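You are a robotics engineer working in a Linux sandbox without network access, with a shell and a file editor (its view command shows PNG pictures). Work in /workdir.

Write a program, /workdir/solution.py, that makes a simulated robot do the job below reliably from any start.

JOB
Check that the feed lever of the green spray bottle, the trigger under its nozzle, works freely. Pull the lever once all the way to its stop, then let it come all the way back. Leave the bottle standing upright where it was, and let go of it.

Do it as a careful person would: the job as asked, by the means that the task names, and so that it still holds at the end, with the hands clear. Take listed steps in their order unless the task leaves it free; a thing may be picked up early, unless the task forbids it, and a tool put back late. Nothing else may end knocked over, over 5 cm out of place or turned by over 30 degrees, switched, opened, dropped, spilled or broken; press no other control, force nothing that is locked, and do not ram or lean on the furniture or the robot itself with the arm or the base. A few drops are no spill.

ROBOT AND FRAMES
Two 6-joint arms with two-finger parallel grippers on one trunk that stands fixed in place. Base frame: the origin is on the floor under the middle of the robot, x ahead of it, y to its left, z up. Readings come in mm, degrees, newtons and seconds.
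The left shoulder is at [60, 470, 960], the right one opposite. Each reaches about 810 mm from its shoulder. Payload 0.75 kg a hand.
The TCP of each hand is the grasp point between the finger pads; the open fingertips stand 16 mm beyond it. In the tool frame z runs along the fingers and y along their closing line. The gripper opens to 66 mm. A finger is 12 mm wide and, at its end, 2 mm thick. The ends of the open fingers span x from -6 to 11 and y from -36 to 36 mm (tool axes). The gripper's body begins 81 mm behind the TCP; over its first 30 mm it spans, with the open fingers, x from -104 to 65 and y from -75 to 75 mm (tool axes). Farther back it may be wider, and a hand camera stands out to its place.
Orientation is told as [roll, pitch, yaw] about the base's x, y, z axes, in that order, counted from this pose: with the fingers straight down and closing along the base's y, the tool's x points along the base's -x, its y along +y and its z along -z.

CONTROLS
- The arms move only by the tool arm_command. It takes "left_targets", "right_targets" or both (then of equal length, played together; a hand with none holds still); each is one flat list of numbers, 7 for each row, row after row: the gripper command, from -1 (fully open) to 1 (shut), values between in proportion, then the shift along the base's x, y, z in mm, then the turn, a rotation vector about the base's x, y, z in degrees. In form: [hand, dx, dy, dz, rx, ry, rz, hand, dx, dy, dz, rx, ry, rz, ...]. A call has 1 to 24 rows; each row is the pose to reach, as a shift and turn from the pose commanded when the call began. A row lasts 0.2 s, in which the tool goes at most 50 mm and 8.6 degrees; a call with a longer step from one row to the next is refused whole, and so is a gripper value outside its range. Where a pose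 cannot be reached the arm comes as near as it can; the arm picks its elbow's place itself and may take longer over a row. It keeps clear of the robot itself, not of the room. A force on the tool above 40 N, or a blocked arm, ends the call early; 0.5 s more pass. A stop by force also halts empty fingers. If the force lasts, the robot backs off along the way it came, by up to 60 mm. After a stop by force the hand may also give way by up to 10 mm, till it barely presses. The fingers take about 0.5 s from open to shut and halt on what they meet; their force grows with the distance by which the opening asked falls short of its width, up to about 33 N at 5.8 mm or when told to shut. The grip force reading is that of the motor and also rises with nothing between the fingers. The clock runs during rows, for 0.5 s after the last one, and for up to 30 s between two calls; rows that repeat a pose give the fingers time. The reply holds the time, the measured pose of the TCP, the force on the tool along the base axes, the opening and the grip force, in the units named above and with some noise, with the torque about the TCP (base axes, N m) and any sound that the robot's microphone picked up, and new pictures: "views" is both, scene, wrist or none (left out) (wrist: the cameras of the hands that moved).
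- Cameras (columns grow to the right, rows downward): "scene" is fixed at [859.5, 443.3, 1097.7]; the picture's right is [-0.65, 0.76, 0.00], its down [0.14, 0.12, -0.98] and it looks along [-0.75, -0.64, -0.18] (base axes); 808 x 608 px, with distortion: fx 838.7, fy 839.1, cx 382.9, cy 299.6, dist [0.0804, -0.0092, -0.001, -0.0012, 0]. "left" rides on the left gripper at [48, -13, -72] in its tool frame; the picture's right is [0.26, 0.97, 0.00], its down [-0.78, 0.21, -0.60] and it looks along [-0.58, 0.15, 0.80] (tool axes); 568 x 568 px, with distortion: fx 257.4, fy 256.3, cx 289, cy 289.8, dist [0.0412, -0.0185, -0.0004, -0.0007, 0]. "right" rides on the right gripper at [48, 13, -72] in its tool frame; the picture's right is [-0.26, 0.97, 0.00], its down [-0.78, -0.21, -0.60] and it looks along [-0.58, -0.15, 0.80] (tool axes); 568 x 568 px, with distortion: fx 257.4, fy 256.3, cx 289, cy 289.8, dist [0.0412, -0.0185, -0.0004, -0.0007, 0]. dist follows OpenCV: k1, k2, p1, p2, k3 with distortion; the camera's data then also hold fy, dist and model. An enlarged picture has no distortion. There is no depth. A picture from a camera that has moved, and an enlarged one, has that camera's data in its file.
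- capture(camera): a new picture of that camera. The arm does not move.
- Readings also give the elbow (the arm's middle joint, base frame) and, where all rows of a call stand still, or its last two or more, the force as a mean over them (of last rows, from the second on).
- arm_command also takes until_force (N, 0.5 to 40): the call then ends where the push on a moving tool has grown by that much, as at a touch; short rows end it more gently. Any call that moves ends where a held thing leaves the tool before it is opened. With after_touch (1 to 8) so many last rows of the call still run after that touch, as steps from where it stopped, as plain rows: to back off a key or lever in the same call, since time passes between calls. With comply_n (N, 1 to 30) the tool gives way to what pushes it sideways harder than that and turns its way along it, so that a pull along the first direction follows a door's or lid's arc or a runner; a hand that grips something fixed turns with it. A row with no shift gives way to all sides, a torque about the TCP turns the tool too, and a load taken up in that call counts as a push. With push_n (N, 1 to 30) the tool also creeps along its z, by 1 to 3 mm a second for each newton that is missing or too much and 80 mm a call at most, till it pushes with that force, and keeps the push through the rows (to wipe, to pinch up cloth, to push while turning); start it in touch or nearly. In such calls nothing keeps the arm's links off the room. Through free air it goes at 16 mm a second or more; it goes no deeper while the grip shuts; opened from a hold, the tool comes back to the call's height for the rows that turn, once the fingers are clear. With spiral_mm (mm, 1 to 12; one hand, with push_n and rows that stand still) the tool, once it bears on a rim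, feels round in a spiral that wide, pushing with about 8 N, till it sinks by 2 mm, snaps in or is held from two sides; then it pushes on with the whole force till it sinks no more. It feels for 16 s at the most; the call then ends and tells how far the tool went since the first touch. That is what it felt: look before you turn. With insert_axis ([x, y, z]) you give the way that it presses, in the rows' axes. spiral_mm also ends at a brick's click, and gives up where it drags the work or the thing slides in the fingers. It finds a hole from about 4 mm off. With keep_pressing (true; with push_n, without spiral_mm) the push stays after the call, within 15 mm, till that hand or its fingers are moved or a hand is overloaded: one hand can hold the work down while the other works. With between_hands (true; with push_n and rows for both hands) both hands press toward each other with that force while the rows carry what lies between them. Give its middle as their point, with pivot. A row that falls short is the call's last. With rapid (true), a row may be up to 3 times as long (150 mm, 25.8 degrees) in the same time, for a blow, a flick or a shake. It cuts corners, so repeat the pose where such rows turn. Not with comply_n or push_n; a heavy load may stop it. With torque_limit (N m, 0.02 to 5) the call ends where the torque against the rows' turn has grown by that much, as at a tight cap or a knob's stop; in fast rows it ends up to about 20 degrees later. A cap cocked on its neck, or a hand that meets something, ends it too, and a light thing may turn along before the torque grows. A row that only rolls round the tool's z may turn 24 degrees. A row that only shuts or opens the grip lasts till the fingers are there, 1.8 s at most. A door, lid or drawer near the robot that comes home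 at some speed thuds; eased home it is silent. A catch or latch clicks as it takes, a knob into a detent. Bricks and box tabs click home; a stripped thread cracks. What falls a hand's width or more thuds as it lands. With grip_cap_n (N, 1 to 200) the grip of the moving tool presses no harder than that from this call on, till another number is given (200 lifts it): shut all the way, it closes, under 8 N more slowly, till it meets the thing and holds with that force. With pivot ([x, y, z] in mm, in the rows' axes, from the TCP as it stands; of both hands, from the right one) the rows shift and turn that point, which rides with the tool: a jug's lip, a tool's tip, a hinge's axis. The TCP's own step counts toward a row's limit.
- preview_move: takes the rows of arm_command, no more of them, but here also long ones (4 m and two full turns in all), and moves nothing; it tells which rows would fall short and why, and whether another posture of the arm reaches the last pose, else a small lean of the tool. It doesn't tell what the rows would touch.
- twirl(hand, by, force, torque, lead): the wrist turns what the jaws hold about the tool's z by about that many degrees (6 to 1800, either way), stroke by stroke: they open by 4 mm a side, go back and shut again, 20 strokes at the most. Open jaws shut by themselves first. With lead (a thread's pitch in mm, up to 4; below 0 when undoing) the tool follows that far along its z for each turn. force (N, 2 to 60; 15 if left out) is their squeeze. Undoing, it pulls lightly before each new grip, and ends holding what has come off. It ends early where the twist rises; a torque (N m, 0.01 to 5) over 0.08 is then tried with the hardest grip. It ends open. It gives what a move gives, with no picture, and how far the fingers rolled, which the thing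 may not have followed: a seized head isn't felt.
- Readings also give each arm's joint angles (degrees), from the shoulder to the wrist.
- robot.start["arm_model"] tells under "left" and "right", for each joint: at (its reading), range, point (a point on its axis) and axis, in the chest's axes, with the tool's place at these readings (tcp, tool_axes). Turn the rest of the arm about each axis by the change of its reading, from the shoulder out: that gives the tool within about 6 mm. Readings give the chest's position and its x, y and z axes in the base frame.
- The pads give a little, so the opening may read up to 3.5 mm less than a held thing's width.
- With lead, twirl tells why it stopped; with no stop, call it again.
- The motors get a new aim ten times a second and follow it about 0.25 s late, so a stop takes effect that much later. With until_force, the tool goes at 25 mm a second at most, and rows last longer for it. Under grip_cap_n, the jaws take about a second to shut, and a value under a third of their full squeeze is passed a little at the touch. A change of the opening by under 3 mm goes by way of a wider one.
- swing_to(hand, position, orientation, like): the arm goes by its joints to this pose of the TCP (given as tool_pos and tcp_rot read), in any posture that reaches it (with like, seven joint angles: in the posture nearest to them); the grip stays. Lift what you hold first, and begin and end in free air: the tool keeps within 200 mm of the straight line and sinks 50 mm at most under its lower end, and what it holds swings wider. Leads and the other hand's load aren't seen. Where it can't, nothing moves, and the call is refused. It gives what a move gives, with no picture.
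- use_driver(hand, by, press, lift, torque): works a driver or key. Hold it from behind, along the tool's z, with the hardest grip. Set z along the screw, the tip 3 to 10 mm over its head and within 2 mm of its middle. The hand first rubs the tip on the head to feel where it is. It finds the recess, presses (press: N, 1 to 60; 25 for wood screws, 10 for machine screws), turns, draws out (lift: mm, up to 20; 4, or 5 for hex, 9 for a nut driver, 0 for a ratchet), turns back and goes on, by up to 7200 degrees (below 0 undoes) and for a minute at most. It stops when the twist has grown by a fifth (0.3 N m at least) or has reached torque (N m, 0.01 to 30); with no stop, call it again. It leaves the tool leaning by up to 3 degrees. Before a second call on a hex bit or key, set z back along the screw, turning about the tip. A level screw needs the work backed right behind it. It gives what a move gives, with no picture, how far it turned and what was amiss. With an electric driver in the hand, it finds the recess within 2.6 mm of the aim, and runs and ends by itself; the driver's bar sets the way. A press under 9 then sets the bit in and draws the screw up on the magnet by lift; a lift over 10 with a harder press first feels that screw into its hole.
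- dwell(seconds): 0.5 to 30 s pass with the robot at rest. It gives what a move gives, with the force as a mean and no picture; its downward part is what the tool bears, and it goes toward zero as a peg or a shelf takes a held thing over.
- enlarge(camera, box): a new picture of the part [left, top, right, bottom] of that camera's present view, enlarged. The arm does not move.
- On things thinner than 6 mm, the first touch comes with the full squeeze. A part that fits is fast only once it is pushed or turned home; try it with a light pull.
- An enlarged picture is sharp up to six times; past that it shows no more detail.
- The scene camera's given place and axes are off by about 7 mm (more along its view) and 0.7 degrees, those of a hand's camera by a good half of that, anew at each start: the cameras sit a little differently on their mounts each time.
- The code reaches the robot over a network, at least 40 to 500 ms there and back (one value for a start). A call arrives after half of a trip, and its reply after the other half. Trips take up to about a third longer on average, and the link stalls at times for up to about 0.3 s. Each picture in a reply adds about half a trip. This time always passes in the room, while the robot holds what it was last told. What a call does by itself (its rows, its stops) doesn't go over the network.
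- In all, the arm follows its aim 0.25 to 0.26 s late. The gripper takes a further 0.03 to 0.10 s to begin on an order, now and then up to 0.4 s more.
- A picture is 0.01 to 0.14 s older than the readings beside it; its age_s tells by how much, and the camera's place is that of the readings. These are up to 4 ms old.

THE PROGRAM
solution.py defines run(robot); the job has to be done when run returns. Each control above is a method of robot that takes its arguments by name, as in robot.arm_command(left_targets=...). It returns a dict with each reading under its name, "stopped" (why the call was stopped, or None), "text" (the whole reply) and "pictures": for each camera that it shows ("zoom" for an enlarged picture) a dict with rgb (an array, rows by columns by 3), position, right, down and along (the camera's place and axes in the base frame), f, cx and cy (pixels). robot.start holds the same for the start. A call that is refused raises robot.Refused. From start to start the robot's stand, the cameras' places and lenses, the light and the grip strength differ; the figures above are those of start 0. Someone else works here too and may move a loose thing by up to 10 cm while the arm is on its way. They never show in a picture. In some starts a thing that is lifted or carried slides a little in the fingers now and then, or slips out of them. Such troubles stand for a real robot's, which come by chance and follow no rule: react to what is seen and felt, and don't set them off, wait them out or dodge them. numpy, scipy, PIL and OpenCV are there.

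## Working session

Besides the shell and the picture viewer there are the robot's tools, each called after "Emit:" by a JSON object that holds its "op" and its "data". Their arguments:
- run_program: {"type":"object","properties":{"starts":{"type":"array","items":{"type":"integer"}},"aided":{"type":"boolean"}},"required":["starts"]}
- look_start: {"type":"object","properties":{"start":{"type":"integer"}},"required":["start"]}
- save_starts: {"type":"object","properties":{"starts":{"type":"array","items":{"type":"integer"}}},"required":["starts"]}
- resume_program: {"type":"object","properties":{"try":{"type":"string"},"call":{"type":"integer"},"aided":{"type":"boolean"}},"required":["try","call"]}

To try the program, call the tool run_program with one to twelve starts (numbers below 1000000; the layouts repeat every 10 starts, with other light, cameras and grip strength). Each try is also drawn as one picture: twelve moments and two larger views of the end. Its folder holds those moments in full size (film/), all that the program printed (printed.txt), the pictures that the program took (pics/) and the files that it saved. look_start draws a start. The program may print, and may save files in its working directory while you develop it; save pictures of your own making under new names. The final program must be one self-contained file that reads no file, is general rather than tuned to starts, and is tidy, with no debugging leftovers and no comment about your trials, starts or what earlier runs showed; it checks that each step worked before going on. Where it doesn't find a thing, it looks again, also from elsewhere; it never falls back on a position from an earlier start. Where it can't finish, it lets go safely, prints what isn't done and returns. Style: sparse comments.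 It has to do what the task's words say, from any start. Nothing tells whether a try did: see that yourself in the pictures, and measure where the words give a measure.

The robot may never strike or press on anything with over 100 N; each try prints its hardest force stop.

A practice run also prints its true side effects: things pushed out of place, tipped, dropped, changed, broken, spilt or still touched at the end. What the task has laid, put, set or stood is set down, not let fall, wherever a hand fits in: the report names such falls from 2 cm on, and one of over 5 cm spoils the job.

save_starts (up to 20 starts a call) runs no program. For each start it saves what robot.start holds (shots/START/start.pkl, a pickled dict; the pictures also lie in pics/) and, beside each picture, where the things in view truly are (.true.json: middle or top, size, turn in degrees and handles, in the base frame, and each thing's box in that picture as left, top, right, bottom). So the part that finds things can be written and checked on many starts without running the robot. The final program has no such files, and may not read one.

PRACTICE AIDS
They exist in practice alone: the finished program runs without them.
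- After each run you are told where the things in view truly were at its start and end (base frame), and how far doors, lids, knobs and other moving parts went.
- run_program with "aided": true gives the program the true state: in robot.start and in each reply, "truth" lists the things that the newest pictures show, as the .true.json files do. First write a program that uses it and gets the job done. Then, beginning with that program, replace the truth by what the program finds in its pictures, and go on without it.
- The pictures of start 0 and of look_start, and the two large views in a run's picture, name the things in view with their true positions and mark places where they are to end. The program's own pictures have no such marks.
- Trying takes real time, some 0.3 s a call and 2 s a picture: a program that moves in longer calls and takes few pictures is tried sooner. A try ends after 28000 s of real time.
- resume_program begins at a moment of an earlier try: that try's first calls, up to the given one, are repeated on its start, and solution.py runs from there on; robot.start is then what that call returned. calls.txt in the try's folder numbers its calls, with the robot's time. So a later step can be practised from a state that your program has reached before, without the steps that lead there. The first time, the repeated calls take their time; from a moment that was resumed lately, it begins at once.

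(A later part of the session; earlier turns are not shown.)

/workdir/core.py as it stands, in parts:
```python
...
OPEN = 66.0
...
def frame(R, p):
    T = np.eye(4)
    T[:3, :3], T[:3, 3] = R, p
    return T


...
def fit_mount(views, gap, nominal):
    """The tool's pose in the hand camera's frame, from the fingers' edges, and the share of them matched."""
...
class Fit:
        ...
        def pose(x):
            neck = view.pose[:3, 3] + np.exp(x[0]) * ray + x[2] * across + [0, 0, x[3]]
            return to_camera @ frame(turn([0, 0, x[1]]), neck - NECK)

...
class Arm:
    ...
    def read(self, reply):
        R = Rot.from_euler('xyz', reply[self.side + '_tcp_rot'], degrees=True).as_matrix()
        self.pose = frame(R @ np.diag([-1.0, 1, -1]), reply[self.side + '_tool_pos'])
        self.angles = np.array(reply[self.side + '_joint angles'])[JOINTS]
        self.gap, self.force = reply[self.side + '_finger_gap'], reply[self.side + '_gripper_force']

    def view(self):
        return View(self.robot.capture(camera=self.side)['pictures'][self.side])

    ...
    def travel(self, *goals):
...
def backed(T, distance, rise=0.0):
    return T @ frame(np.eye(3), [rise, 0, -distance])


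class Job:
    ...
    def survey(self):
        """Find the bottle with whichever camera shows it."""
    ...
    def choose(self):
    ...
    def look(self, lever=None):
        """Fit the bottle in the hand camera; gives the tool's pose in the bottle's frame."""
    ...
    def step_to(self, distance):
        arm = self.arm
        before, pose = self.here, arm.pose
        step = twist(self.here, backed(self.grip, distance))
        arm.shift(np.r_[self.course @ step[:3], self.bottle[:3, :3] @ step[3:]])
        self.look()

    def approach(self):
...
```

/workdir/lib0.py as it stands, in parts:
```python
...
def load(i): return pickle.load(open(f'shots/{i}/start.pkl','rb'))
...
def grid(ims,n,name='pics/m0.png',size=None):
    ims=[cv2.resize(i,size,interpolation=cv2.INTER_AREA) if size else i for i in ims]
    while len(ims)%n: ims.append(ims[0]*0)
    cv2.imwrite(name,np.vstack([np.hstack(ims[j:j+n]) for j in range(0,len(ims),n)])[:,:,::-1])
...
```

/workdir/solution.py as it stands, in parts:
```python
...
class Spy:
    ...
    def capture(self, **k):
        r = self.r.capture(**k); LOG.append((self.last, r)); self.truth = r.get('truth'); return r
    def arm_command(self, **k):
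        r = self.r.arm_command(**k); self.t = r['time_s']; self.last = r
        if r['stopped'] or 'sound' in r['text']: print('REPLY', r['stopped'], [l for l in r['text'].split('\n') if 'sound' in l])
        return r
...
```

```bash
cd /workdir && cat runs/005_start0/printed.txt | head -30; cat runs/005_start0/calls.txt | tail -8; ls runs/005_start0/pics runs/005_start0/film
```

```text
mount [-2.2 -1.  -1.1  0.1 -0.1 -0.2] 0.95
 10.7 q0.77 [  29.2    8.1 -188.4   -1.8   -1.3   -2.6] gap 66.0/66.0 F 0.1 lever -0.0 [524.4  57.1 945.1] | true -0.0 pv [545.0, 50.0, 983.0] yaw 180.0 tilt 0
 15.3 q0.85 [   3.2   -1.1 -110.4   -0.4   -0.     0.3] gap 66.0/66.0 F 0.1 lever -0.0 [520.   56.7 943.2] | true -0.0 pv [545.0, 50.0, 983.0] yaw 180.0 tilt 0
 18.4 q0.97 [ -0.5   2.3 -55.6   1.1  -0.3   0.6] gap 66.0/66.0 F 0.2 lever -0.0 [517.6  56.8 943.5] | true -0.0 pv [545.0, 50.0, 983.0] yaw 180.0 tilt 0
 21.1 q0.96 [ -1.3  -0.6 -27.5   0.2  -0.1  -0.1] gap 66.0/66.0 F 0.1 lever 0.0 [516.6  56.1 943.6] | true -0.0 pv [545.0, 50.0, 983.0] yaw 180.0 tilt 0
 23.4 q0.94 [ -0.6   1.  -17.3  -0.2  -0.3   0. ] gap 66.0/66.0 F 0.1 lever 0.0 [516.2  56.  943.9] | true -0.0 pv [545.0, 50.0, 983.0] yaw 180.0 tilt 0
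 25.6 q0.93 [-1.   0.2 -9.2  0.1  0.2  0. ] gap 66.0/66.0 F 0.0 lever 0.0 [515.8  56.5 943.7] | true -0.0 pv [545.0, 50.0, 983.0] yaw 180.0 tilt 0
 27.9 q0.91 [ 0.1 -0.4 -0.   0.1 -0.  -0.1] gap 66.0/66.0 F 0.2 lever 0.0 [515.5  55.9 943.8] | true -0.0 pv [545.0, 50.0, 983.0] yaw 180.0 tilt 0
 30.2 q0.93 [ 0.  -0.5  0.2 -0.  -0.   0.1] gap 62.8/63.2 F 0.1 lever 0.1 [515.4  56.  943.8] | true -0.0 pv [545.0, 50.0, 983.0] yaw 180.0 tilt 0
 32.6 q0.94 [ 0.5  0.2  0.3 -0.   0.2 -0.1] gap 59.6/61.9 F 1.0 lever 0.1 [515.5  55.8 943.6] | true -0.0 pv [545.0, 50.0, 983.0] yaw 180.0 tilt 0
 34.9 q0.93 [-0.3  0.9  0.5  0.6  0.2 -0.5] gap 56.4/58.0 F 5.2 lever 3.6 [516.3  57.  943.9] | true 3.6 pv [546.0, 51.0, 983.0] yaw 180.0 tilt 0
REPLY stopped in row 5 (left hand): the held thing left the tool; the commanded pose is now the measured one []
Traceback (most recent call last):
  File "solution.py", line 634, in run
    try: _run(Spy(robot))
         ~~~~^^^^^^^^^^^^
  File "solution.py", line 598, in run
    Job(robot).do()
    ~~~~~~~~~~~~~^^
  File "solution.py", line 592, in do
    self.pull()
    ~~~~~~~~~^^
  File "solution.py", line 568, in pull
    self.work_jaws(arm.gap_aim - JAW_STEP, max(arm.gap - JAW_STEP, self.span - 13))
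    ~~~~~~~~~~~~~~^^^^^^^^^^^^^^^^^^^^^^^^^^^^^^^^^^^^^^^^^^^^^^^^^^^^^^^^^^^^^^^^^
  File "solution.py", line 559, in work_jaws
17 28.2 s capture
18 30.2 s arm_command
19 30.5 s capture
20 32.6 s arm_command
21 32.9 s capture
22 34.9 s arm_command
23 35.2 s capture
24 37.2 s arm_command
runs/005_start0/film:
00_0s.png
01_0s.png
02_0s.png
03_8s.png
04_15s.png
05_15s.png
06_21s.png
07_21s.png
08_28s.png
09_35s.png
10_35s.png
11_37s.png

runs/005_start0/pics:
000_left.json
000_left.png
000_right.json
000_right.png
000_scene.json
000_scene.png
001_scene.json
001_scene.png
005_left.json
005_left.png
006_left.json
006_left.png
009_left.json
009_left.png
011_left.json
011_left.png
014_left.json
014_left.png
016_left.json
016_left.png
018_left.json
018_left.png
021_left.json
021_left.png
023_left.json
023_left.png
025_left.json
025_left.png
028_left.json
028_left.png
```

View /workdir/runs/005_start0/film.png

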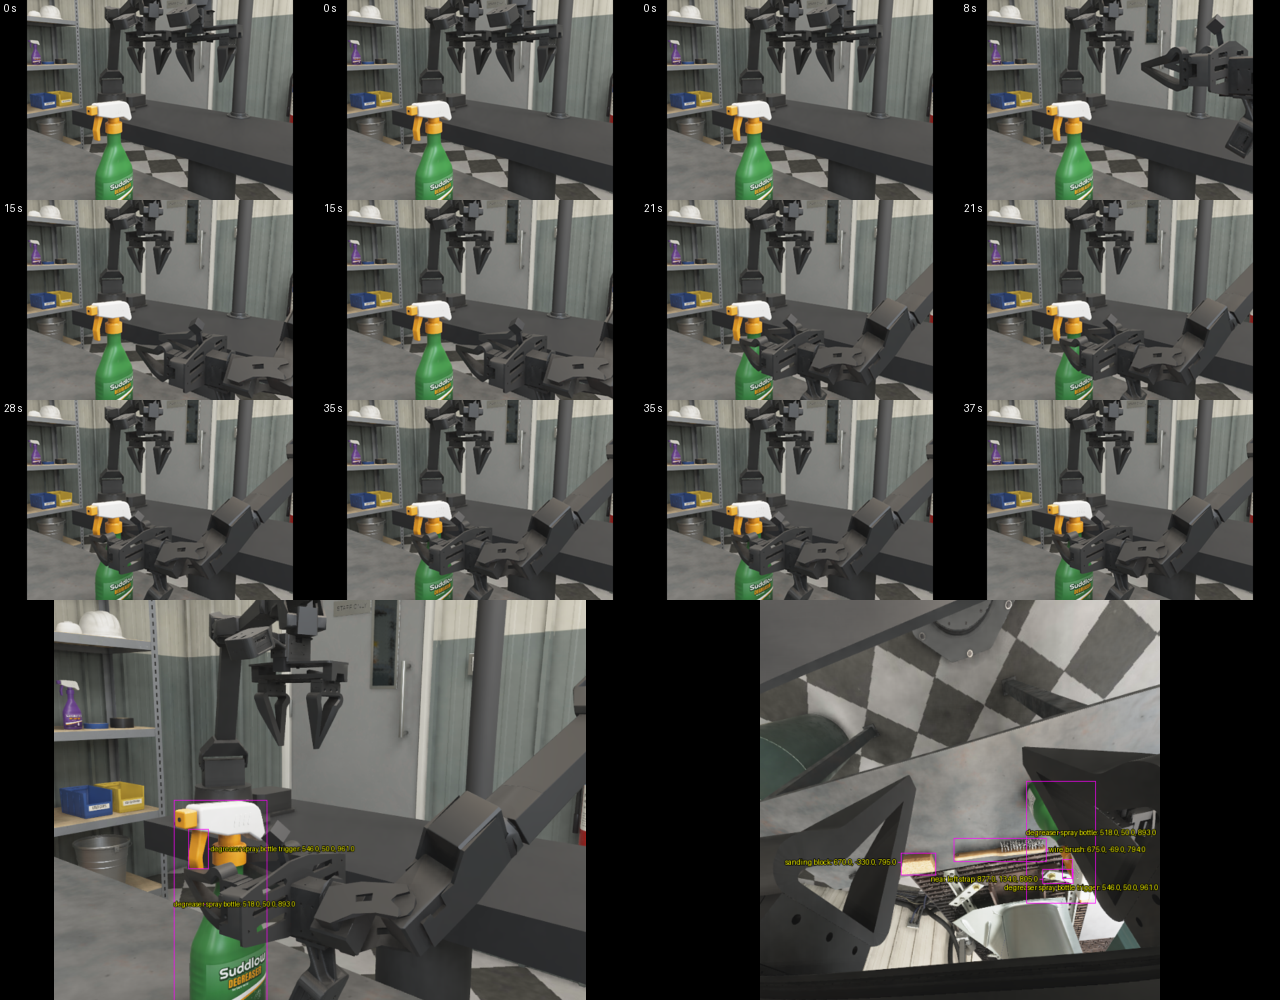

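```bash
cd /workdir && python3 -c "
from lib0 import *
L=pickle.load(open('runs/005_start0/log.pkl','rb'))
ims=[r['pictures']['left']['rgb'] for a,r in L[-4:]]
ims=[cv2.resize(np.array(i)[100:480,110:490],None,fx=1.8,fy=1.8,interpolation=cv2.INTER_CUBIC) for i in ims]
grid(ims,2)
for a,r in L[-4:]: print(a['text'][:700]);print()
"
```

```text
time_s: 27.9
left_tool_pos: [530.7, 58.0, 938.8]
left_tcp_rot: [-101.7, 88.3, -4.2]
left_force: [-14.0, 7.2, 5.6]
left_torque: [-0.36, 0.0, -0.16]
left_finger_gap: 66.0
left_gripper_force: 0.2
left_joint angles: [25.7, 46.4, 0.0, 82.0, 112.4, 64.8, 44.8]
left_elbow: [294.9, 360.7, 1125.2]
right_tool_pos: [281.9, -68.5, 1053.8]
right_tcp_rot: [-0.5, 0.5, 0.1]
right_force: [-0.3, -0.4, -1.0]
right_torque: [-0.03, -0.06, -0.03]
right_finger_gap: 66.1
right_gripper_force: 0.0
right_joint angles: [61.0, 21.0, 0.0, 62.3, 0.3, 97.4, 60.9]
right_elbow: [140.5, -327.7, 1221.1]
left joints allow a turn about the tool's z of: [220.0, -130.0]
chest position: [0.0, -0.2, 960.0]
chest axes: [[1.0, 0.0, 0.

time_s: 30.2
left_tool_pos: [530.7, 57.8, 938.8]
left_tcp_rot: [-99.7, 88.1, -2.2]
left_force: [-7.9, 4.2, 3.9]
left_mean force: [-7.87, 4.17, 3.4]
left_torque: [0.07, 0.01, -0.01]
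left_finger_gap: 63.2
left_gripper_force: 0.1
left_joint angles: [25.7, 46.4, 0.0, 81.9, 112.3, 64.8, 44.6]
left_elbow: [294.9, 360.7, 1125.2]
right_tool_pos: [281.9, -68.4, 1053.8]
right_tcp_rot: [-0.5, 0.5, 0.1]
right_force: [-0.7, -0.8, 0.2]
right_mean force: [-0.42, -0.72, -0.06]
right_torque: [-0.05, -0.04, -0.04]
right_finger_gap: 66.1
right_gripper_force: 0.1
right_joint angles: [61.0, 21.0, 0.0, 62.3, 0.3, 97.4, 60.9]
right_elbow: [140.5, -327.7, 1221.1]
left joints allow a turn about the tool's z of: [220

time_s: 32.6
left_tool_pos: [530.1, 57.5, 939.1]
left_tcp_rot: [-106.4, 88.3, -9.1]
left_force: [-3.0, 1.1, 3.2]
left_torque: [0.22, 0.05, 0.09]
left_finger_gap: 61.9
left_gripper_force: 1.0
left_joint angles: [25.7, 46.5, 0.0, 81.9, 112.3, 65.1, 44.8]
left_elbow: [293.6, 357.8, 1122.8]
right_tool_pos: [281.9, -68.4, 1053.7]
right_tcp_rot: [-0.5, 0.5, 0.1]
right_force: [-0.8, -0.7, -0.3]
right_torque: [0.03, -0.01, -0.04]
right_finger_gap: 66.1
right_gripper_force: 0.1
right_joint angles: [61.0, 21.1, 0.0, 62.3, 0.3, 97.4, 60.9]
right_elbow: [140.5, -327.7, 1221.1]
left joints allow a turn about the tool's z of: [220.0, -130.0]
chest position: [0.0, -0.2, 960.0]
chest axes: [[1.0, 0.0, 0.0],

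time_s: 34.9
left_tool_pos: [530.2, 58.3, 938.5]
left_tcp_rot: [-119.8, 88.5, -22.2]
left_force: [9.9, -4.6, 1.9]
left_torque: [0.18, 0.07, 0.06]
left_finger_gap: 58.0
left_gripper_force: 5.2
left_joint angles: [25.7, 46.5, 0.0, 82.2, 113.0, 65.2, 44.5]
left_elbow: [293.6, 357.8, 1122.8]
right_tool_pos: [281.9, -68.4, 1053.7]
right_tcp_rot: [-0.5, 0.6, 0.1]
right_force: [-0.5, -0.5, -0.5]
right_torque: [0.0, -0.05, -0.02]
right_finger_gap: 66.1
right_gripper_force: 0.0
right_joint angles: [61.0, 21.1, 0.0, 62.3, 0.3, 97.4, 60.9]
right_elbow: [140.5, -327.7, 1221.1]
left joints allow a turn about the tool's z of: [220.0, -130.0]
chest position: [0.0, -0.2, 960.0]
chest axes: [[1.0, 0.0, 0.0],
```

View /workdir/pics/m0.png

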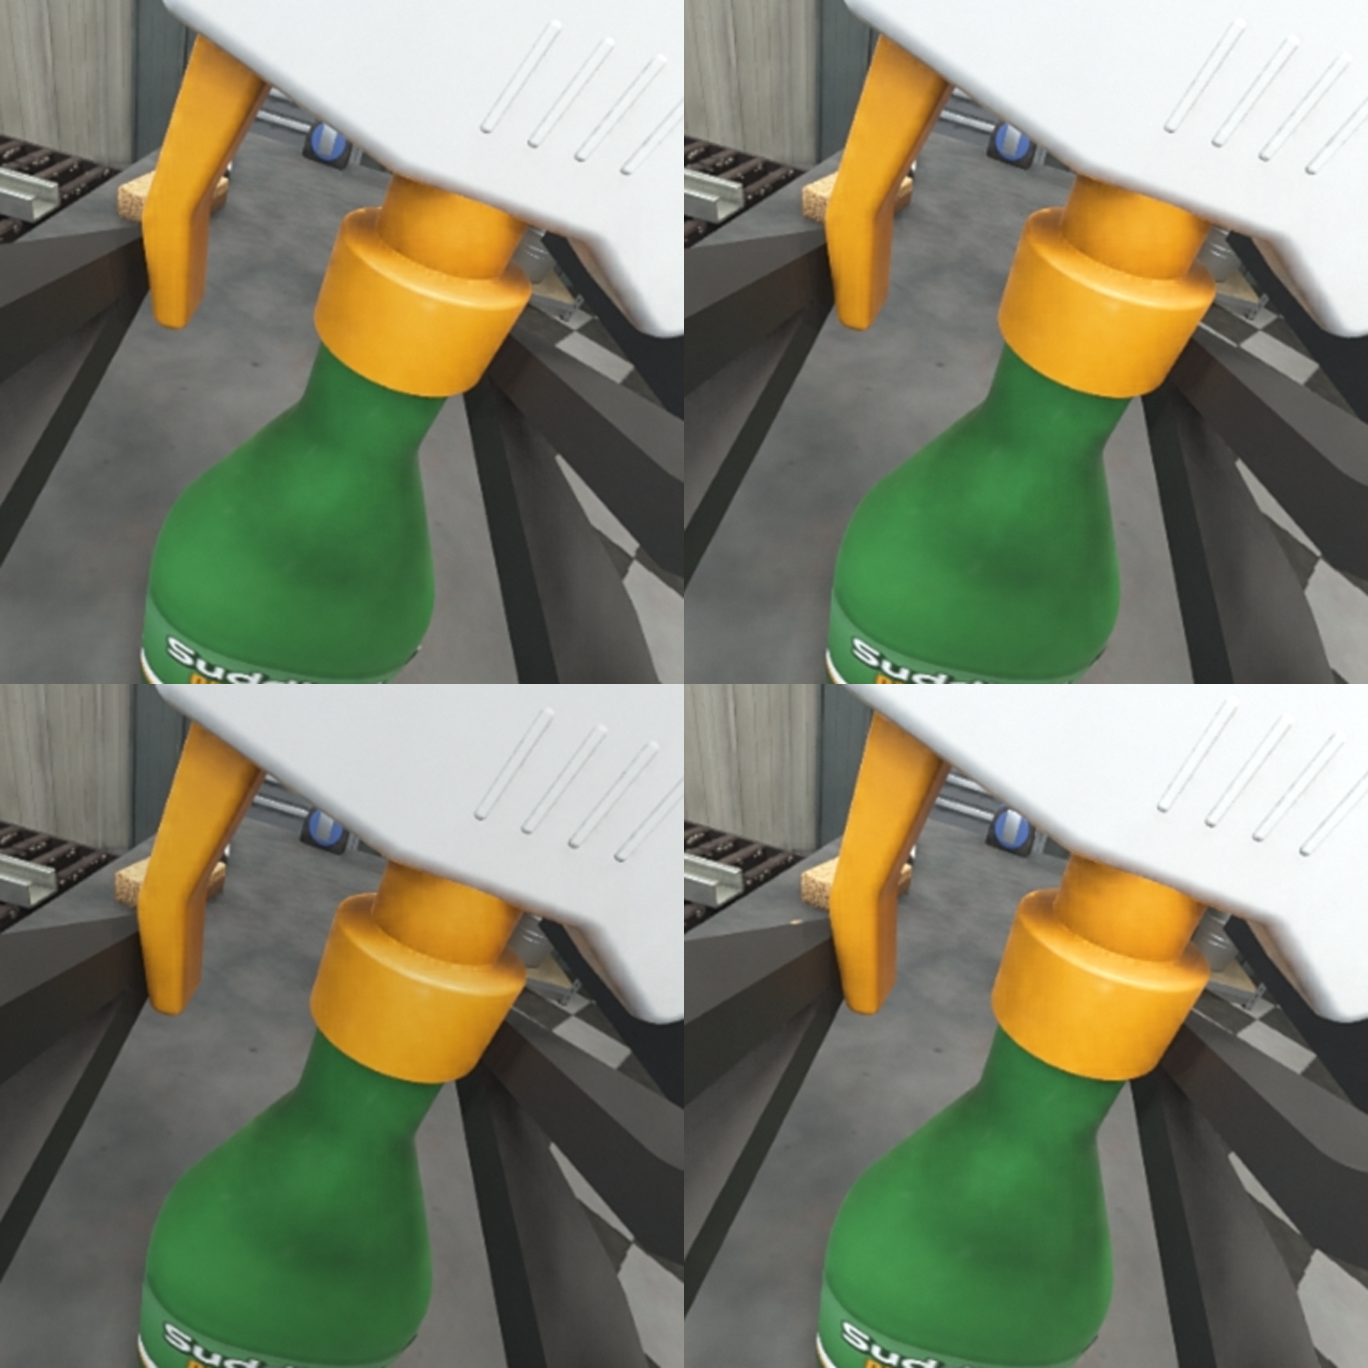

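```bash
cd /workdir && cat > exp1.py <<'EOF'
import numpy as np, pickle
def tr(r):
    t=r.get('truth')
    if not t: return ''
    t = {t['name']: t for t in (t if isinstance(t, list) else t['things'])}
    a, b = t.get('degreaser spray bottle trigger'), t.get('degreaser spray bottle')
    return f"| true {a['now']} pv {a['pivot']} yaw {b['yaw']} tilt {b['tilt']}" if a and b else ''
def run(robot):
    for gap in (53.2,50,46.8,43.6,40.4,37.2,40.4,43.6,46.8,50,53.2,56.4,59.6,66):
        g=1-gap/33
        r=robot.arm_command(left_targets=[g,0,0,0,0,0,0]*3,views='wrist')
        c=robot.capture(camera='left')
        print(r['time_s'],gap,r['left_finger_gap'],r['left_gripper_force'],r['left_tool_pos'],r['left_force'],r['stopped'],tr(c),[l for l in r['text'].split('\n') if 'sound' in l])
EOF
cp exp1.py solution.py
```

```text
(no output)
```

Emit:
{"op": "resume_program", "data": {"try": "005_start0", "call": 23, "aided": true}}

```text
start 0: the program ran to its end; ended at 63 s after 28 calls; force stops 0; side effects: degreaser trigger is still touched; picture: runs/006_start0/film.png
truly, at the start (base frame, mm): degreaser spray bottle trigger middle [549.0, 50.0, 960.0], turned to -0.0 degrees (shut 0.0, open 20.0); degreaser spray bottle middle [519.0, 50.0, 892.0], turned 180.0 degrees; spanner middle [680.0, 220.0, 784.0], turned -84.0 degrees
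truly, at the end (base frame, mm): degreaser spray bottle trigger middle [551.0, 51.0, 970.0], turned to -0.0 degrees (shut 0.0, open 20.0); degreaser spray bottle middle [534.0, 52.0, 898.0], turned 178.0 degrees; wire brush middle [675.0, -69.0, 794.0], turned 83.0 degrees; near left strap middle [877.0, 134.0, 805.0], turned to 0.0 degrees (shut 0.0, open 50.0); sanding block middle [670.0, -330.0, 795.0], turned -98.0 degrees
truly, parts that move: degreaser spray bottle trigger turns from 0 (shut) to 20 (open) degrees: -0 at the start, -0 to 20 on the way, -0 at the end; near left strap turns from 0 (shut) to 50 (open) degrees: 0 at the start, 0 to 0 on the way, 0 at the end
36.3 53.2 57.2 4.4 [530.3, 57.5, 939.6] [-0.8, -0.1, -0.3] stopped in row 3 (left hand): the held thing left the tool; the commanded pose is now the measured one | true 10.1 pv [546.0, 50.0, 986.0] yaw 179.0 tilt 3 []
38.0 50 53.3 10.1 [529.9, 57.3, 939.3] [-2.5, 1.3, 0.9] stopped in row 2 (left hand): the held thing left the tool; the commanded pose is now the measured one | true 12.5 pv [546.0, 50.0, 987.0] yaw 178.0 tilt 4 []
39.8 46.8 51.4 6.9 [529.6, 57.6, 938.8] [-1.0, 0.1, 0.1] stopped in row 2 (left hand): the held thing left the tool; the commanded pose is now the measured one | true 14.5 pv [546.0, 50.0, 988.0] yaw 178.0 tilt 5 []
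42.3 43.6 45.0 9.7 [529.1, 57.3, 938.3] [-2.1, -0.6, 1.7] None | true 20.0 pv [548.0, 50.0, 988.0] yaw 178.0 tilt 5 []
44.4 40.4 44.7 25.5 [529.2, 57.3, 938.3] [-9.9, 4.6, 2.5] None | true 20.0 pv [548.0, 50.0, 988.0] yaw 178.0 tilt 5 []
46.4 37.2 44.4 32.9 [529.2, 57.3, 938.3] [-2.6, 0.3, 0.9] None | true 20.0 pv [548.0, 50.0, 988.0] yaw 178.0 tilt 5 []
48.3 40.4 44.8 20.2 [529.2, 57.3, 938.3] [-1.8, 0.3, 2.0] None | true 20.0 pv [548.0, 50.0, 988.0] yaw 178.0 tilt 5 []
50.2 43.6 45.5 9.3 [529.7, 57.4, 938.1] [1.5, -0.5, 0.1] None | true 19.3 pv [548.0, 50.0, 988.0] yaw 178.0 tilt 5 []
52.1 46.8 47.9 8.0 [529.5, 57.4, 937.9] [3.7, -0.8, -0.6] None | true 15.1 pv [546.0, 51.0, 988.0] yaw 179.0 tilt 6 []
54.6 50 48.8 7.0 [529.6, 57.4, 938.0] [2.6, -1.5, -1.9] None | true 6.2 pv [542.0, 52.0, 990.0] yaw 179.0 tilt 7 []
56.5 53.2 53.8 5.1 [529.5, 57.5, 937.8] [3.6, -2.0, -0.3] None | true 7.1 pv [542.0, 51.0, 990.0] yaw 178.0 tilt 8 []
59.0 56.4 54.9 2.5 [528.8, 57.3, 937.1] [-0.4, 0.4, -0.8] None | true -0.0 pv [540.0, 51.0, 992.0] yaw 178.0 tilt 11 []
60.9 59.6 59.5 0.1 [528.7, 57.3, 936.9] [-6.9, 3.1, 0.8] None | true -0.0 pv [540.0, 50.0, 992.0] yaw 178.0 tilt 11 []
62.8 66 66.1 0.0 [529.3, 57.3, 936.8] [0.9, -1.1, -0.2] None | true -0.0 pv [543.0, 50.0, 992.0] yaw 178.0 tilt 11 []
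```

View /workdir/runs/006_start0/film.png

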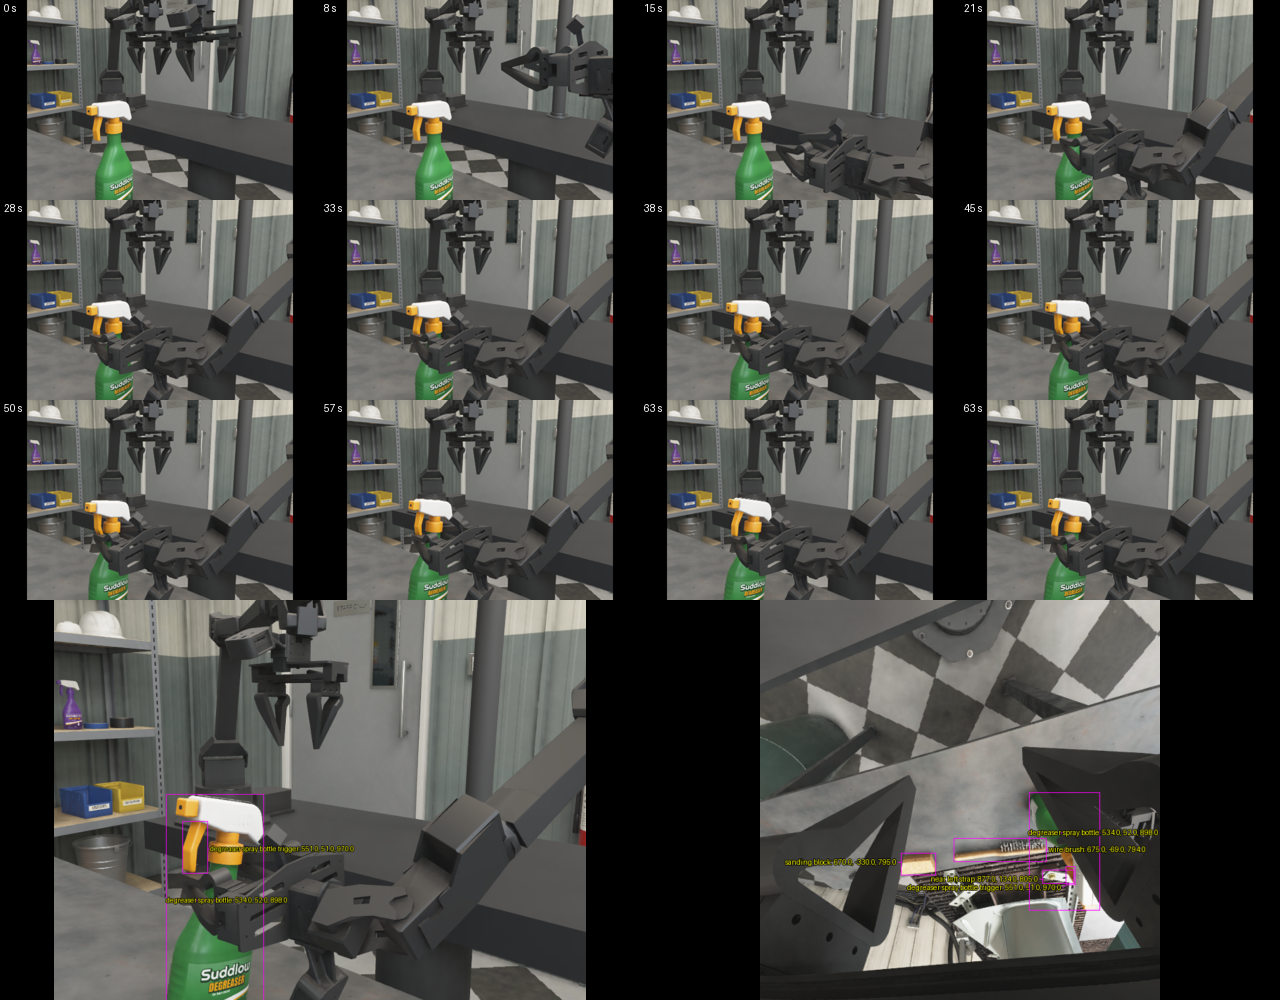

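```bash
cd /workdir && ls runs/006_start0/pics | tr '\n' ' ' && python3 -c "
from lib0 import *
import glob
fs=sorted(glob.glob('runs/006_start0/pics/*_left.png'))
print(len(fs))
fs=fs[-28:][1::2]
ims=[cv2.imread(f)[100:480,110:490,::-1] for f in fs]
grid(ims,4)
"
```

```text
029_left.json 029_left.png 030_left.json 030_left.png 031_left.json 031_left.png 032_left.json 032_left.png 034_left.json 034_left.png 035_left.json 035_left.png 036_left.json 036_left.png 037_left.json 037_left.png 038_left.json 038_left.png 039_left.json 039_left.png 041_left.json 041_left.png 042_left.json 042_left.png 043_left.json 043_left.png 044_left.json 044_left.png 045_left.json 045_left.png 046_left.json 046_left.png 048_left.json 048_left.png 049_left.json 049_left.png 050_left.json 050_left.png 051_left.json 051_left.png 052_left.json 052_left.png 053_left.json 053_left.png 055_left.json 055_left.png 056_left.json 056_left.png 057_left.json 057_left.png 058_left.json 058_left.png 059_left.json 059_left.png 060_left.json 060_left.png 062_left.json 062_left.png 29
```

View /workdir/pics/m0.png

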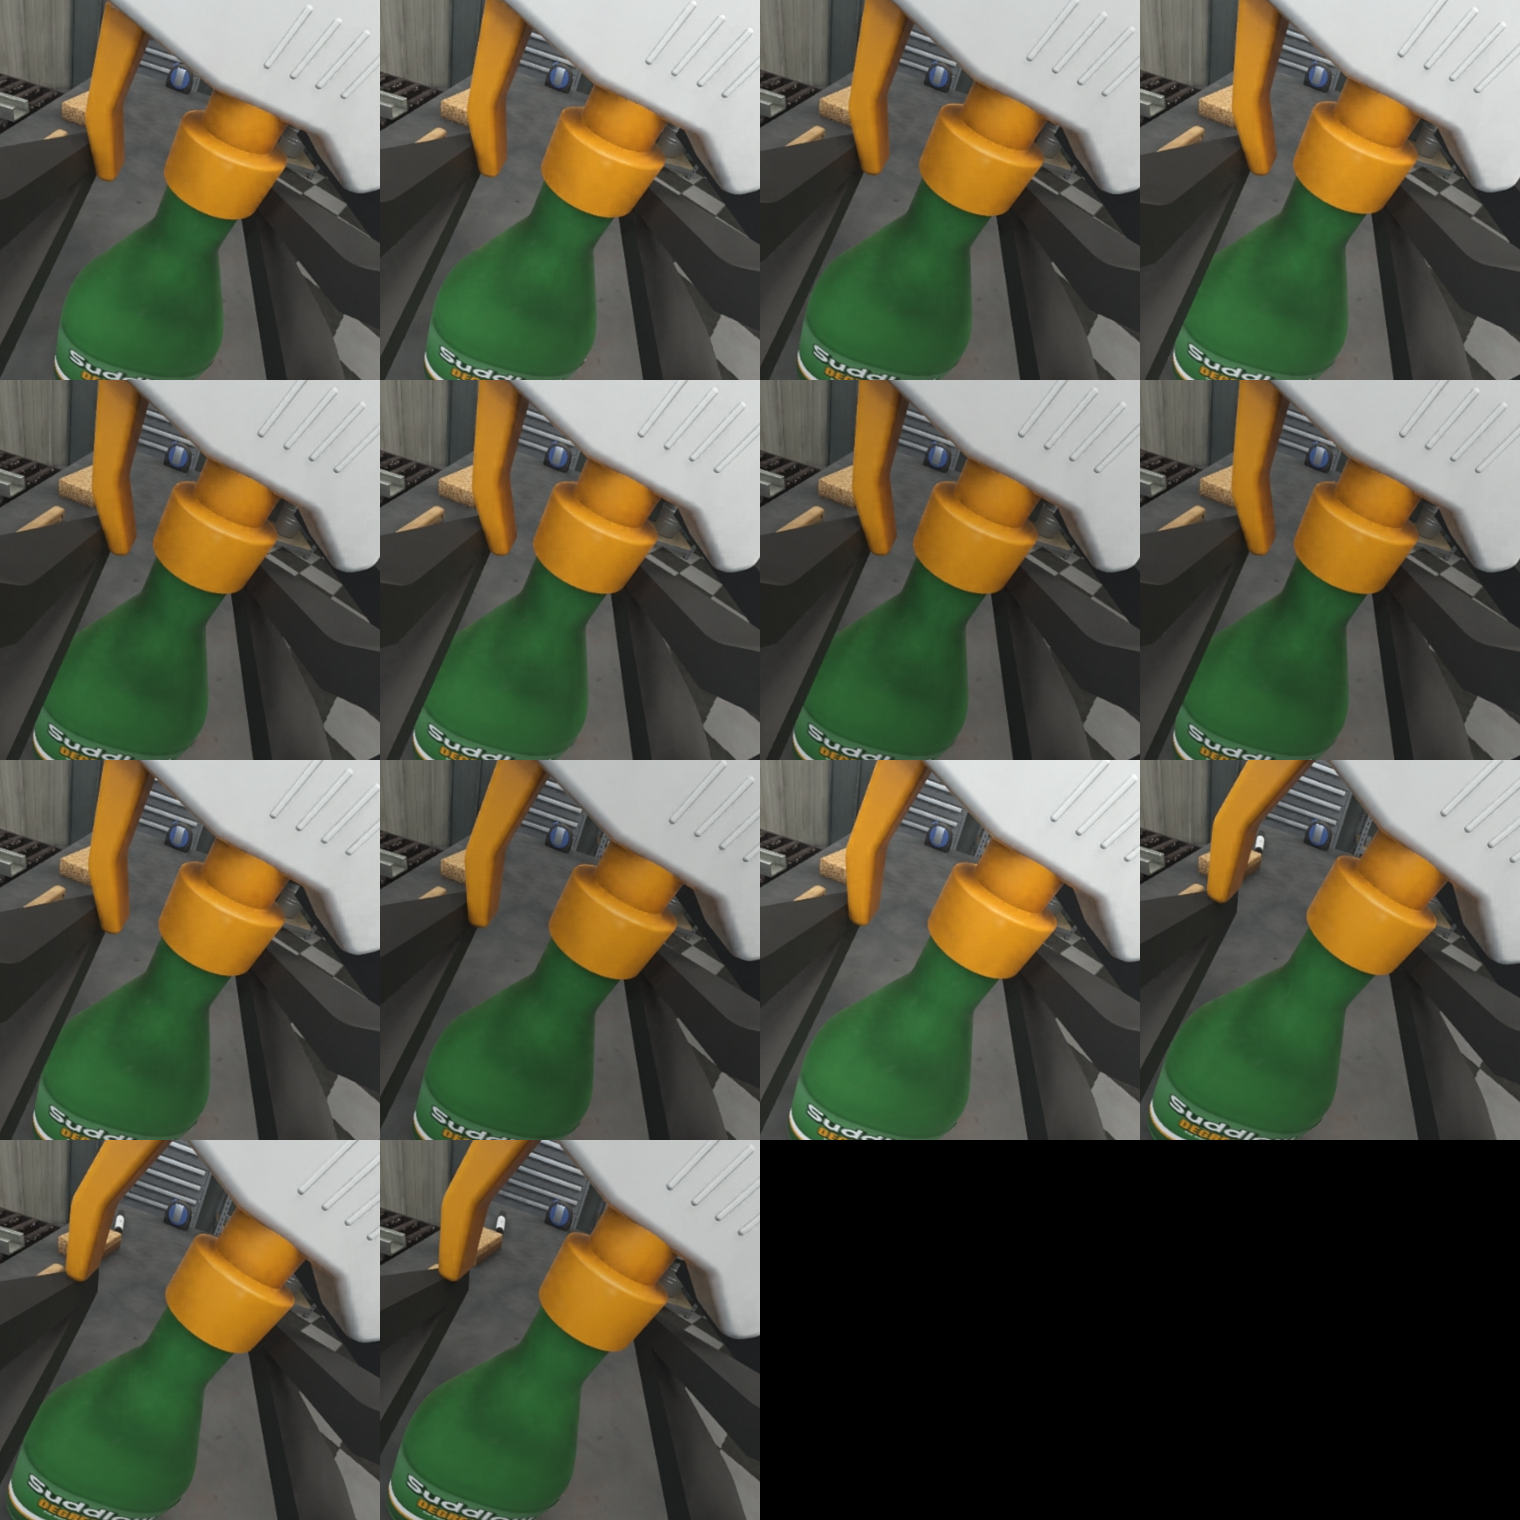

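```bash
cd /workdir && cat > exp2.py <<'EOF'

def raw(self, g, rows=1, **k):
    arm=self.arm
    r=self.robot.arm_command(**{arm.side+'_targets':[g,0,0,0,0,0,0]*rows},views='none',**k)
    arm.read(r); print('   cmd',g,k,end=' -> ')
    self.look(self.lever)
def do(self):
    self.survey()
    standoff = self.choose()
    arm = self.arm
    high = max(arm.pose[2, 3], standoff[2, 3] + 110)
    arm.travel(*[frame(T[:3, :3], [*T[:2, 3], high]) for T in (arm.aim, standoff)], standoff)
    arm.mount, share = fit_mount([arm.first_view, arm.view()], OPEN, arm.mount)
    self.look()
    self.approach()
    self.grip=backed(self.grip,3,10)
    self.step_to(0);self.step_to(0)
    for cap in (1.5,3,5,6.5,7.9,9.5,11,13,16,22,13,10,7.9,6,4,2):
        raw(self,1.0,4,grip_cap_n=cap)
    raw(self,-1.0,4)
    raw(self,-1.0,4)
Job.do=do
EOF
cat core.py dev.py exp2.py > solution.py
```

```text
(no output)
```

Emit:
{"op": "run_program", "data": {"starts": [0], "aided": true}}

```text
start 0: the program ran to its end; ended at 72 s after 57 calls; force stops 0; side effects: degreaser is still touched; picture: runs/007_start0/film.png
truly, at the start (base frame, mm): degreaser spray bottle trigger middle [549.0, 50.0, 960.0], turned to -0.0 degrees (shut 0.0, open 20.0); degreaser spray bottle middle [519.0, 50.0, 892.0], turned 180.0 degrees; spanner middle [680.0, 220.0, 784.0], turned -84.0 degrees
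truly, at the end (base frame, mm): degreaser spray bottle trigger middle [547.0, 53.0, 960.0], turned to -0.0 degrees (shut 0.0, open 20.0); degreaser spray bottle middle [516.0, 52.0, 893.0], turned -178.0 degrees; wire brush middle [675.0, -69.0, 794.0], turned 83.0 degrees; near left strap middle [877.0, 134.0, 805.0], turned to 0.0 degrees (shut 0.0, open 50.0); sanding block middle [670.0, -330.0, 795.0], turned -98.0 degrees
truly, parts that move: degreaser spray bottle trigger turns from 0 (shut) to 20 (open) degrees: -0 at the start, -0 to 20 on the way, -0 at the end; near left strap turns from 0 (shut) to 50 (open) degrees: 0 at the start, 0 to 0 on the way, 0 at the end
1.0 {'grip_cap_n': 7.9} ->  44.1 q0.93 [ 0.1 -0.5 -0.3 -0.1  0.2  0.3] gap 66.0/62.8 F 5.8 lever 0.1 [515.9  57.4 943.9] | true -0.0 pv [545.0, 52.0, 983.0] yaw -179.0 tilt 0
   cmd 1.0 {'grip_cap_n': 9.5} ->  46.2 q0.88 [ 0.  -0.1 -0.3 -0.   0.2  0.1] gap 66.0/62.0 F 7.3 lever 1.6 [516.   57.6 944.1] | true 1.5 pv [545.0, 52.0, 983.0] yaw -179.0 tilt 0
   cmd 1.0 {'grip_cap_n': 11} ->  48.2 q0.93 [-0.2  0.7 -0.4  0.   0.1 -0.2] gap 66.0/60.6 F 8.6 lever 4.4 [516.3  57.3 944. ] | true 4.4 pv [545.0, 51.0, 983.0] yaw -180.0 tilt 0
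   cmd 1.0 {'grip_cap_n': 13} ->  50.4 q0.93 [-0.3  2.  -0.4  0.1  0.2 -0.4] gap 66.0/57.7 F 10.7 lever 9.5 [517.3  57.3 944.1] | true 9.6 pv [546.0, 51.0, 983.0] yaw -180.0 tilt 0
   cmd 1.0 {'grip_cap_n': 16} ->  52.4 q0.89 [-0.4  4.3 -0.5  0.3  0.2 -0.6] gap 66.0/52.8 F 13.7 lever 18.3 [518.8  57.2 944.2] | true 18.8 pv [548.0, 51.0, 983.0] yaw 180.0 tilt 0
   cmd 1.0 {'grip_cap_n': 22} ->  54.5 q0.89 [-0.4  4.6 -0.5  0.2  0.3 -0.6] gap 66.0/52.4 F 17.5 lever 19.6 [519.   57.2 944.4] | true 20.0 pv [548.0, 51.0, 983.0] yaw 180.0 tilt 1
   cmd 1.0 {'grip_cap_n': 13} ->  56.5 q0.88 [-0.4  4.5 -0.5  0.2  0.3 -0.6] gap 66.0/52.7 F 13.5 lever 19.4 [518.9  57.1 944.4] | true 19.8 pv [548.0, 51.0, 983.0] yaw 180.0 tilt 1
   cmd 1.0 {'grip_cap_n': 10} ->  58.6 q0.94 [-0.3  3.7 -0.4  0.2  0.2 -0.4] gap 66.0/54.3 F 12.2 lever 16.2 [518.1  57.3 944.5] | true 16.6 pv [547.0, 51.0, 984.0] yaw -180.0 tilt 1
   cmd 1.0 {'grip_cap_n': 7.9} ->  60.7 q0.92 [-0.1  2.4 -0.3 -0.1  0.2 -0. ] gap 66.0/56.8 F 10.5 lever 11.2 [517.4  57.4 944.3] | true 11.3 pv [546.0, 51.0, 983.0] yaw -180.0 tilt 1
   cmd 1.0 {'grip_cap_n': 6} ->  62.8 q0.92 [ 0.1  1.7 -0.2 -0.2  0.1  0.2] gap 66.0/58.4 F 8.1 lever 8.5 [516.8  57.7 944.4] | true 8.5 pv [546.0, 52.0, 983.0] yaw -179.0 tilt 0
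   cmd 1.0 {'grip_cap_n': 4} ->  64.8 q0.93 [ 0.5  0.3 -0.1 -0.4 -0.1  0.8] gap 66.0/61.0 F 6.8 lever 3.3 [515.5  57.9 944.2] | true 3.2 pv [545.0, 52.0, 983.0] yaw -179.0 tilt 0
   cmd 1.0 {'grip_cap_n': 2} ->  66.9 q0.92 [ 0.6 -0.6 -0.  -0.6 -0.1  0.9] gap 66.0/62.7 F 4.3 lever 0.1 [514.5  57.7 944.3] | true -0.0 pv [544.0, 52.0, 983.0] yaw -179.0 tilt 0
   cmd -1.0 {} ->  69.0 q0.92 [ 0.9 -2.1  0.8 -1.6  0.   1.2] gap 66.0/66.3 F 0.0 lever 0.2 [513.5  57.9 944.4] | true -0.0 pv [543.0, 53.0, 983.0] yaw -178.0 tilt 0
   cmd -1.0 {} ->  71.1 q0.92 [ 0.9 -2.1  0.7 -1.5 -0.   1.2] gap 66.0/66.2 F 0.1 lever 0.2 [513.4  57.8 944.3] | true -0.0 pv [543.0, 53.0, 983.0] yaw -178.0 tilt 0
```

```bash
cd /workdir; cat runs/007_start0/printed.txt
```

```text
mount [-2.1 -1.  -1.1  0.1 -0.1 -0.2] 0.96
 10.8 q0.77 [  29.6    8.3 -188.4   -1.6   -1.3   -2.5] gap 66.0/66.0 F 0.1 lever -0.0 [524.2  57.1 945.2] | true -0.0 pv [545.0, 50.0, 983.0] yaw 180.0 tilt 0
 15.4 q0.90 [   4.2   -2.2 -109.8   -0.5    0.1    0.7] gap 66.0/66.0 F 0.1 lever -0.0 [519.9  56.7 943.2] | true -0.0 pv [545.0, 50.0, 983.0] yaw 180.0 tilt 0
 18.7 q0.95 [ -1.2   3.  -55.8   1.3  -0.5  -0. ] gap 66.0/66.0 F 0.2 lever -0.0 [517.8  56.9 944. ] | true -0.0 pv [545.0, 50.0, 983.0] yaw 180.0 tilt 0
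 21.4 q0.96 [ -0.6  -0.4 -28.3   0.1   0.   -0.1] gap 66.0/66.0 F 0.1 lever 0.0 [516.7  56.1 943.6] | true -0.0 pv [545.0, 50.0, 983.0] yaw 180.0 tilt 0
 23.6 q0.95 [ -1.9   0.4 -17.3  -0.3  -0.1   0. ] gap 66.0/66.0 F 0.1 lever 0.0 [516.2  56.  943.8] | true -0.0 pv [545.0, 50.0, 983.0] yaw 180.0 tilt 0
 25.9 q0.91 [-0.6  0.2 -9.3 -0.  -0.1  0. ] gap 66.0/66.0 F 0.0 lever 0.0 [515.7  56.2 943.8] | true -0.0 pv [545.0, 50.0, 983.0] yaw 180.0 tilt 0
 28.2 q0.93 [ 0.1  0.5  0.4 -0.1 -0.1  0.1] gap 66.0/66.0 F 0.2 lever 0.0 [515.4  56.  943.8] | true -0.0 pv [545.0, 50.0, 983.0] yaw 180.0 tilt 0
 30.5 q0.90 [-1.   1.   0.1 -0.4 -0.4 -0.1] gap 66.0/66.0 F 0.1 lever 0.0 [516.1  56.1 944.2] | true -0.0 pv [545.0, 50.0, 983.0] yaw -180.0 tilt 0
 32.7 q0.93 [-0.1  0.4 -0.6  0.2  0.1  0.7] gap 66.0/66.0 F 0.1 lever 0.0 [516.3  56.  944.1] | true -0.0 pv [545.0, 50.0, 983.0] yaw -180.0 tilt 0
   cmd 1.0 {'grip_cap_n': 1.5} ->  35.9 q0.93 [-0.4  1.6 -0.4  0.2  0.2 -0.4] gap 66.0/58.5 F 10.1 lever 7.8 [517.3  57.1 944.3] | true 7.9 pv [547.0, 51.0, 983.0] yaw -180.0 tilt 0
   cmd 1.0 {'grip_cap_n': 3} ->  37.9 q0.93 [ 0.1 -0.5 -0.3 -0.1  0.2  0.3] gap 66.0/62.8 F 5.8 lever 0.2 [516.5  57.5 943.9] | true 0.1 pv [545.0, 52.0, 983.0] yaw -179.0 tilt 0
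   cmd 1.0 {'grip_cap_n': 5} ->  40.0 q0.93 [ 0.1 -0.5 -0.3 -0.1  0.2  0.3] gap 66.0/62.8 F 5.7 lever 0.2 [516.3  57.5 944. ] | true 0.1 pv [545.0, 52.0, 983.0] yaw -179.0 tilt 0
   cmd 1.0 {'grip_cap_n': 6.5} ->  42.0 q0.93 [ 0.1 -0.5 -0.3 -0.1  0.2  0.3] gap 66.0/62.8 F 5.6 lever 0.1 [516.1  57.5 943.9] | true 0.0 pv [545.0, 52.0, 983.0] yaw -179.0 tilt 0
   cmd 1.0 {'grip_cap_n': 7.9} ->  44.1 q0.93 [ 0.1 -0.5 -0.3 -0.1  0.2  0.3] gap 66.0/62.8 F 5.8 lever 0.1 [515.9  57.4 943.9] | true -0.0 pv [545.0, 52.0, 983.0] yaw -179.0 tilt 0
   cmd 1.0 {'grip_cap_n': 9.5} ->  46.2 q0.88 [ 0.  -0.1 -0.3 -0.   0.2  0.1] gap 66.0/62.0 F 7.3 lever 1.6 [516.   57.6 944.1] | true 1.5 pv [545.0, 52.0, 983.0] yaw -179.0 tilt 0
   cmd 1.0 {'grip_cap_n': 11} ->  48.2 q0.93 [-0.2  0.7 -0.4  0.   0.1 -0.2] gap 66.0/60.6 F 8.6 lever 4.4 [516.3  57.3 944. ] | true 4.4 pv [545.0, 51.0, 983.0] yaw -180.0 tilt 0
   cmd 1.0 {'grip_cap_n': 13} ->  50.4 q0.93 [-0.3  2.  -0.4  0.1  0.2 -0.4] gap 66.0/57.7 F 10.7 lever 9.5 [517.3  57.3 944.1] | true 9.6 pv [546.0, 51.0, 983.0] yaw -180.0 tilt 0
   cmd 1.0 {'grip_cap_n': 16} ->  52.4 q0.89 [-0.4  4.3 -0.5  0.3  0.2 -0.6] gap 66.0/52.8 F 13.7 lever 18.3 [518.8  57.2 944.2] | true 18.8 pv [548.0, 51.0, 983.0] yaw 180.0 tilt 0
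   cmd 1.0 {'grip_cap_n': 22} ->  54.5 q0.89 [-0.4  4.6 -0.5  0.2  0.3 -0.6] gap 66.0/52.4 F 17.5 lever 19.6 [519.   57.2 944.4] | true 20.0 pv [548.0, 51.0, 983.0] yaw 180.0 tilt 1
   cmd 1.0 {'grip_cap_n': 13} ->  56.5 q0.88 [-0.4  4.5 -0.5  0.2  0.3 -0.6] gap 66.0/52.7 F 13.5 lever 19.4 [518.9  57.1 944.4] | true 19.8 pv [548.0, 51.0, 983.0] yaw 180.0 tilt 1
   cmd 1.0 {'grip_cap_n': 10} ->  58.6 q0.94 [-0.3  3.7 -0.4  0.2  0.2 -0.4] gap 66.0/54.3 F 12.2 lever 16.2 [518.1  57.3 944.5] | true 16.6 pv [547.0, 51.0, 984.0] yaw -180.0 tilt 1
   cmd 1.0 {'grip_cap_n': 7.9} ->  60.7 q0.92 [-0.1  2.4 -0.3 -0.1  0.2 -0. ] gap 66.0/56.8 F 10.5 lever 11.2 [517.4  57.4 944.3] | true 11.3 pv [546.0, 51.0, 983.0] yaw -180.0 tilt 1
   cmd 1.0 {'grip_cap_n': 6} ->  62.8 q0.92 [ 0.1  1.7 -0.2 -0.2  0.1  0.2] gap 66.0/58.4 F 8.1 lever 8.5 [516.8  57.7 944.4] | true 8.5 pv [546.0, 52.0, 983.0] yaw -179.0 tilt 0
   cmd 1.0 {'grip_cap_n': 4} ->  64.8 q0.93 [ 0.5  0.3 -0.1 -0.4 -0.1  0.8] gap 66.0/61.0 F 6.8 lever 3.3 [515.5  57.9 944.2] | true 3.2 pv [545.0, 52.0, 983.0] yaw -179.0 tilt 0
   cmd 1.0 {'grip_cap_n': 2} ->  66.9 q0.92 [ 0.6 -0.6 -0.  -0.6 -0.1  0.9] gap 66.0/62.7 F 4.3 lever 0.1 [514.5  57.7 944.3] | true -0.0 pv [544.0, 52.0, 983.0] yaw -179.0 tilt 0
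   cmd -1.0 {} ->  69.0 q0.92 [ 0.9 -2.1  0.8 -1.6  0.   1.2] gap 66.0/66.3 F 0.0 lever 0.2 [513.5  57.9 944.4] | true -0.0 pv [543.0, 53.0, 983.0] yaw -178.0 tilt 0
   cmd -1.0 {} ->  71.1 q0.92 [ 0.9 -2.1  0.7 -1.5 -0.   1.2] gap 66.0/66.2 F 0.1 lever 0.2 [513.4  57.8 944.3] | true -0.0 pv [543.0, 53.0, 983.0] yaw -178.0 tilt 0
```

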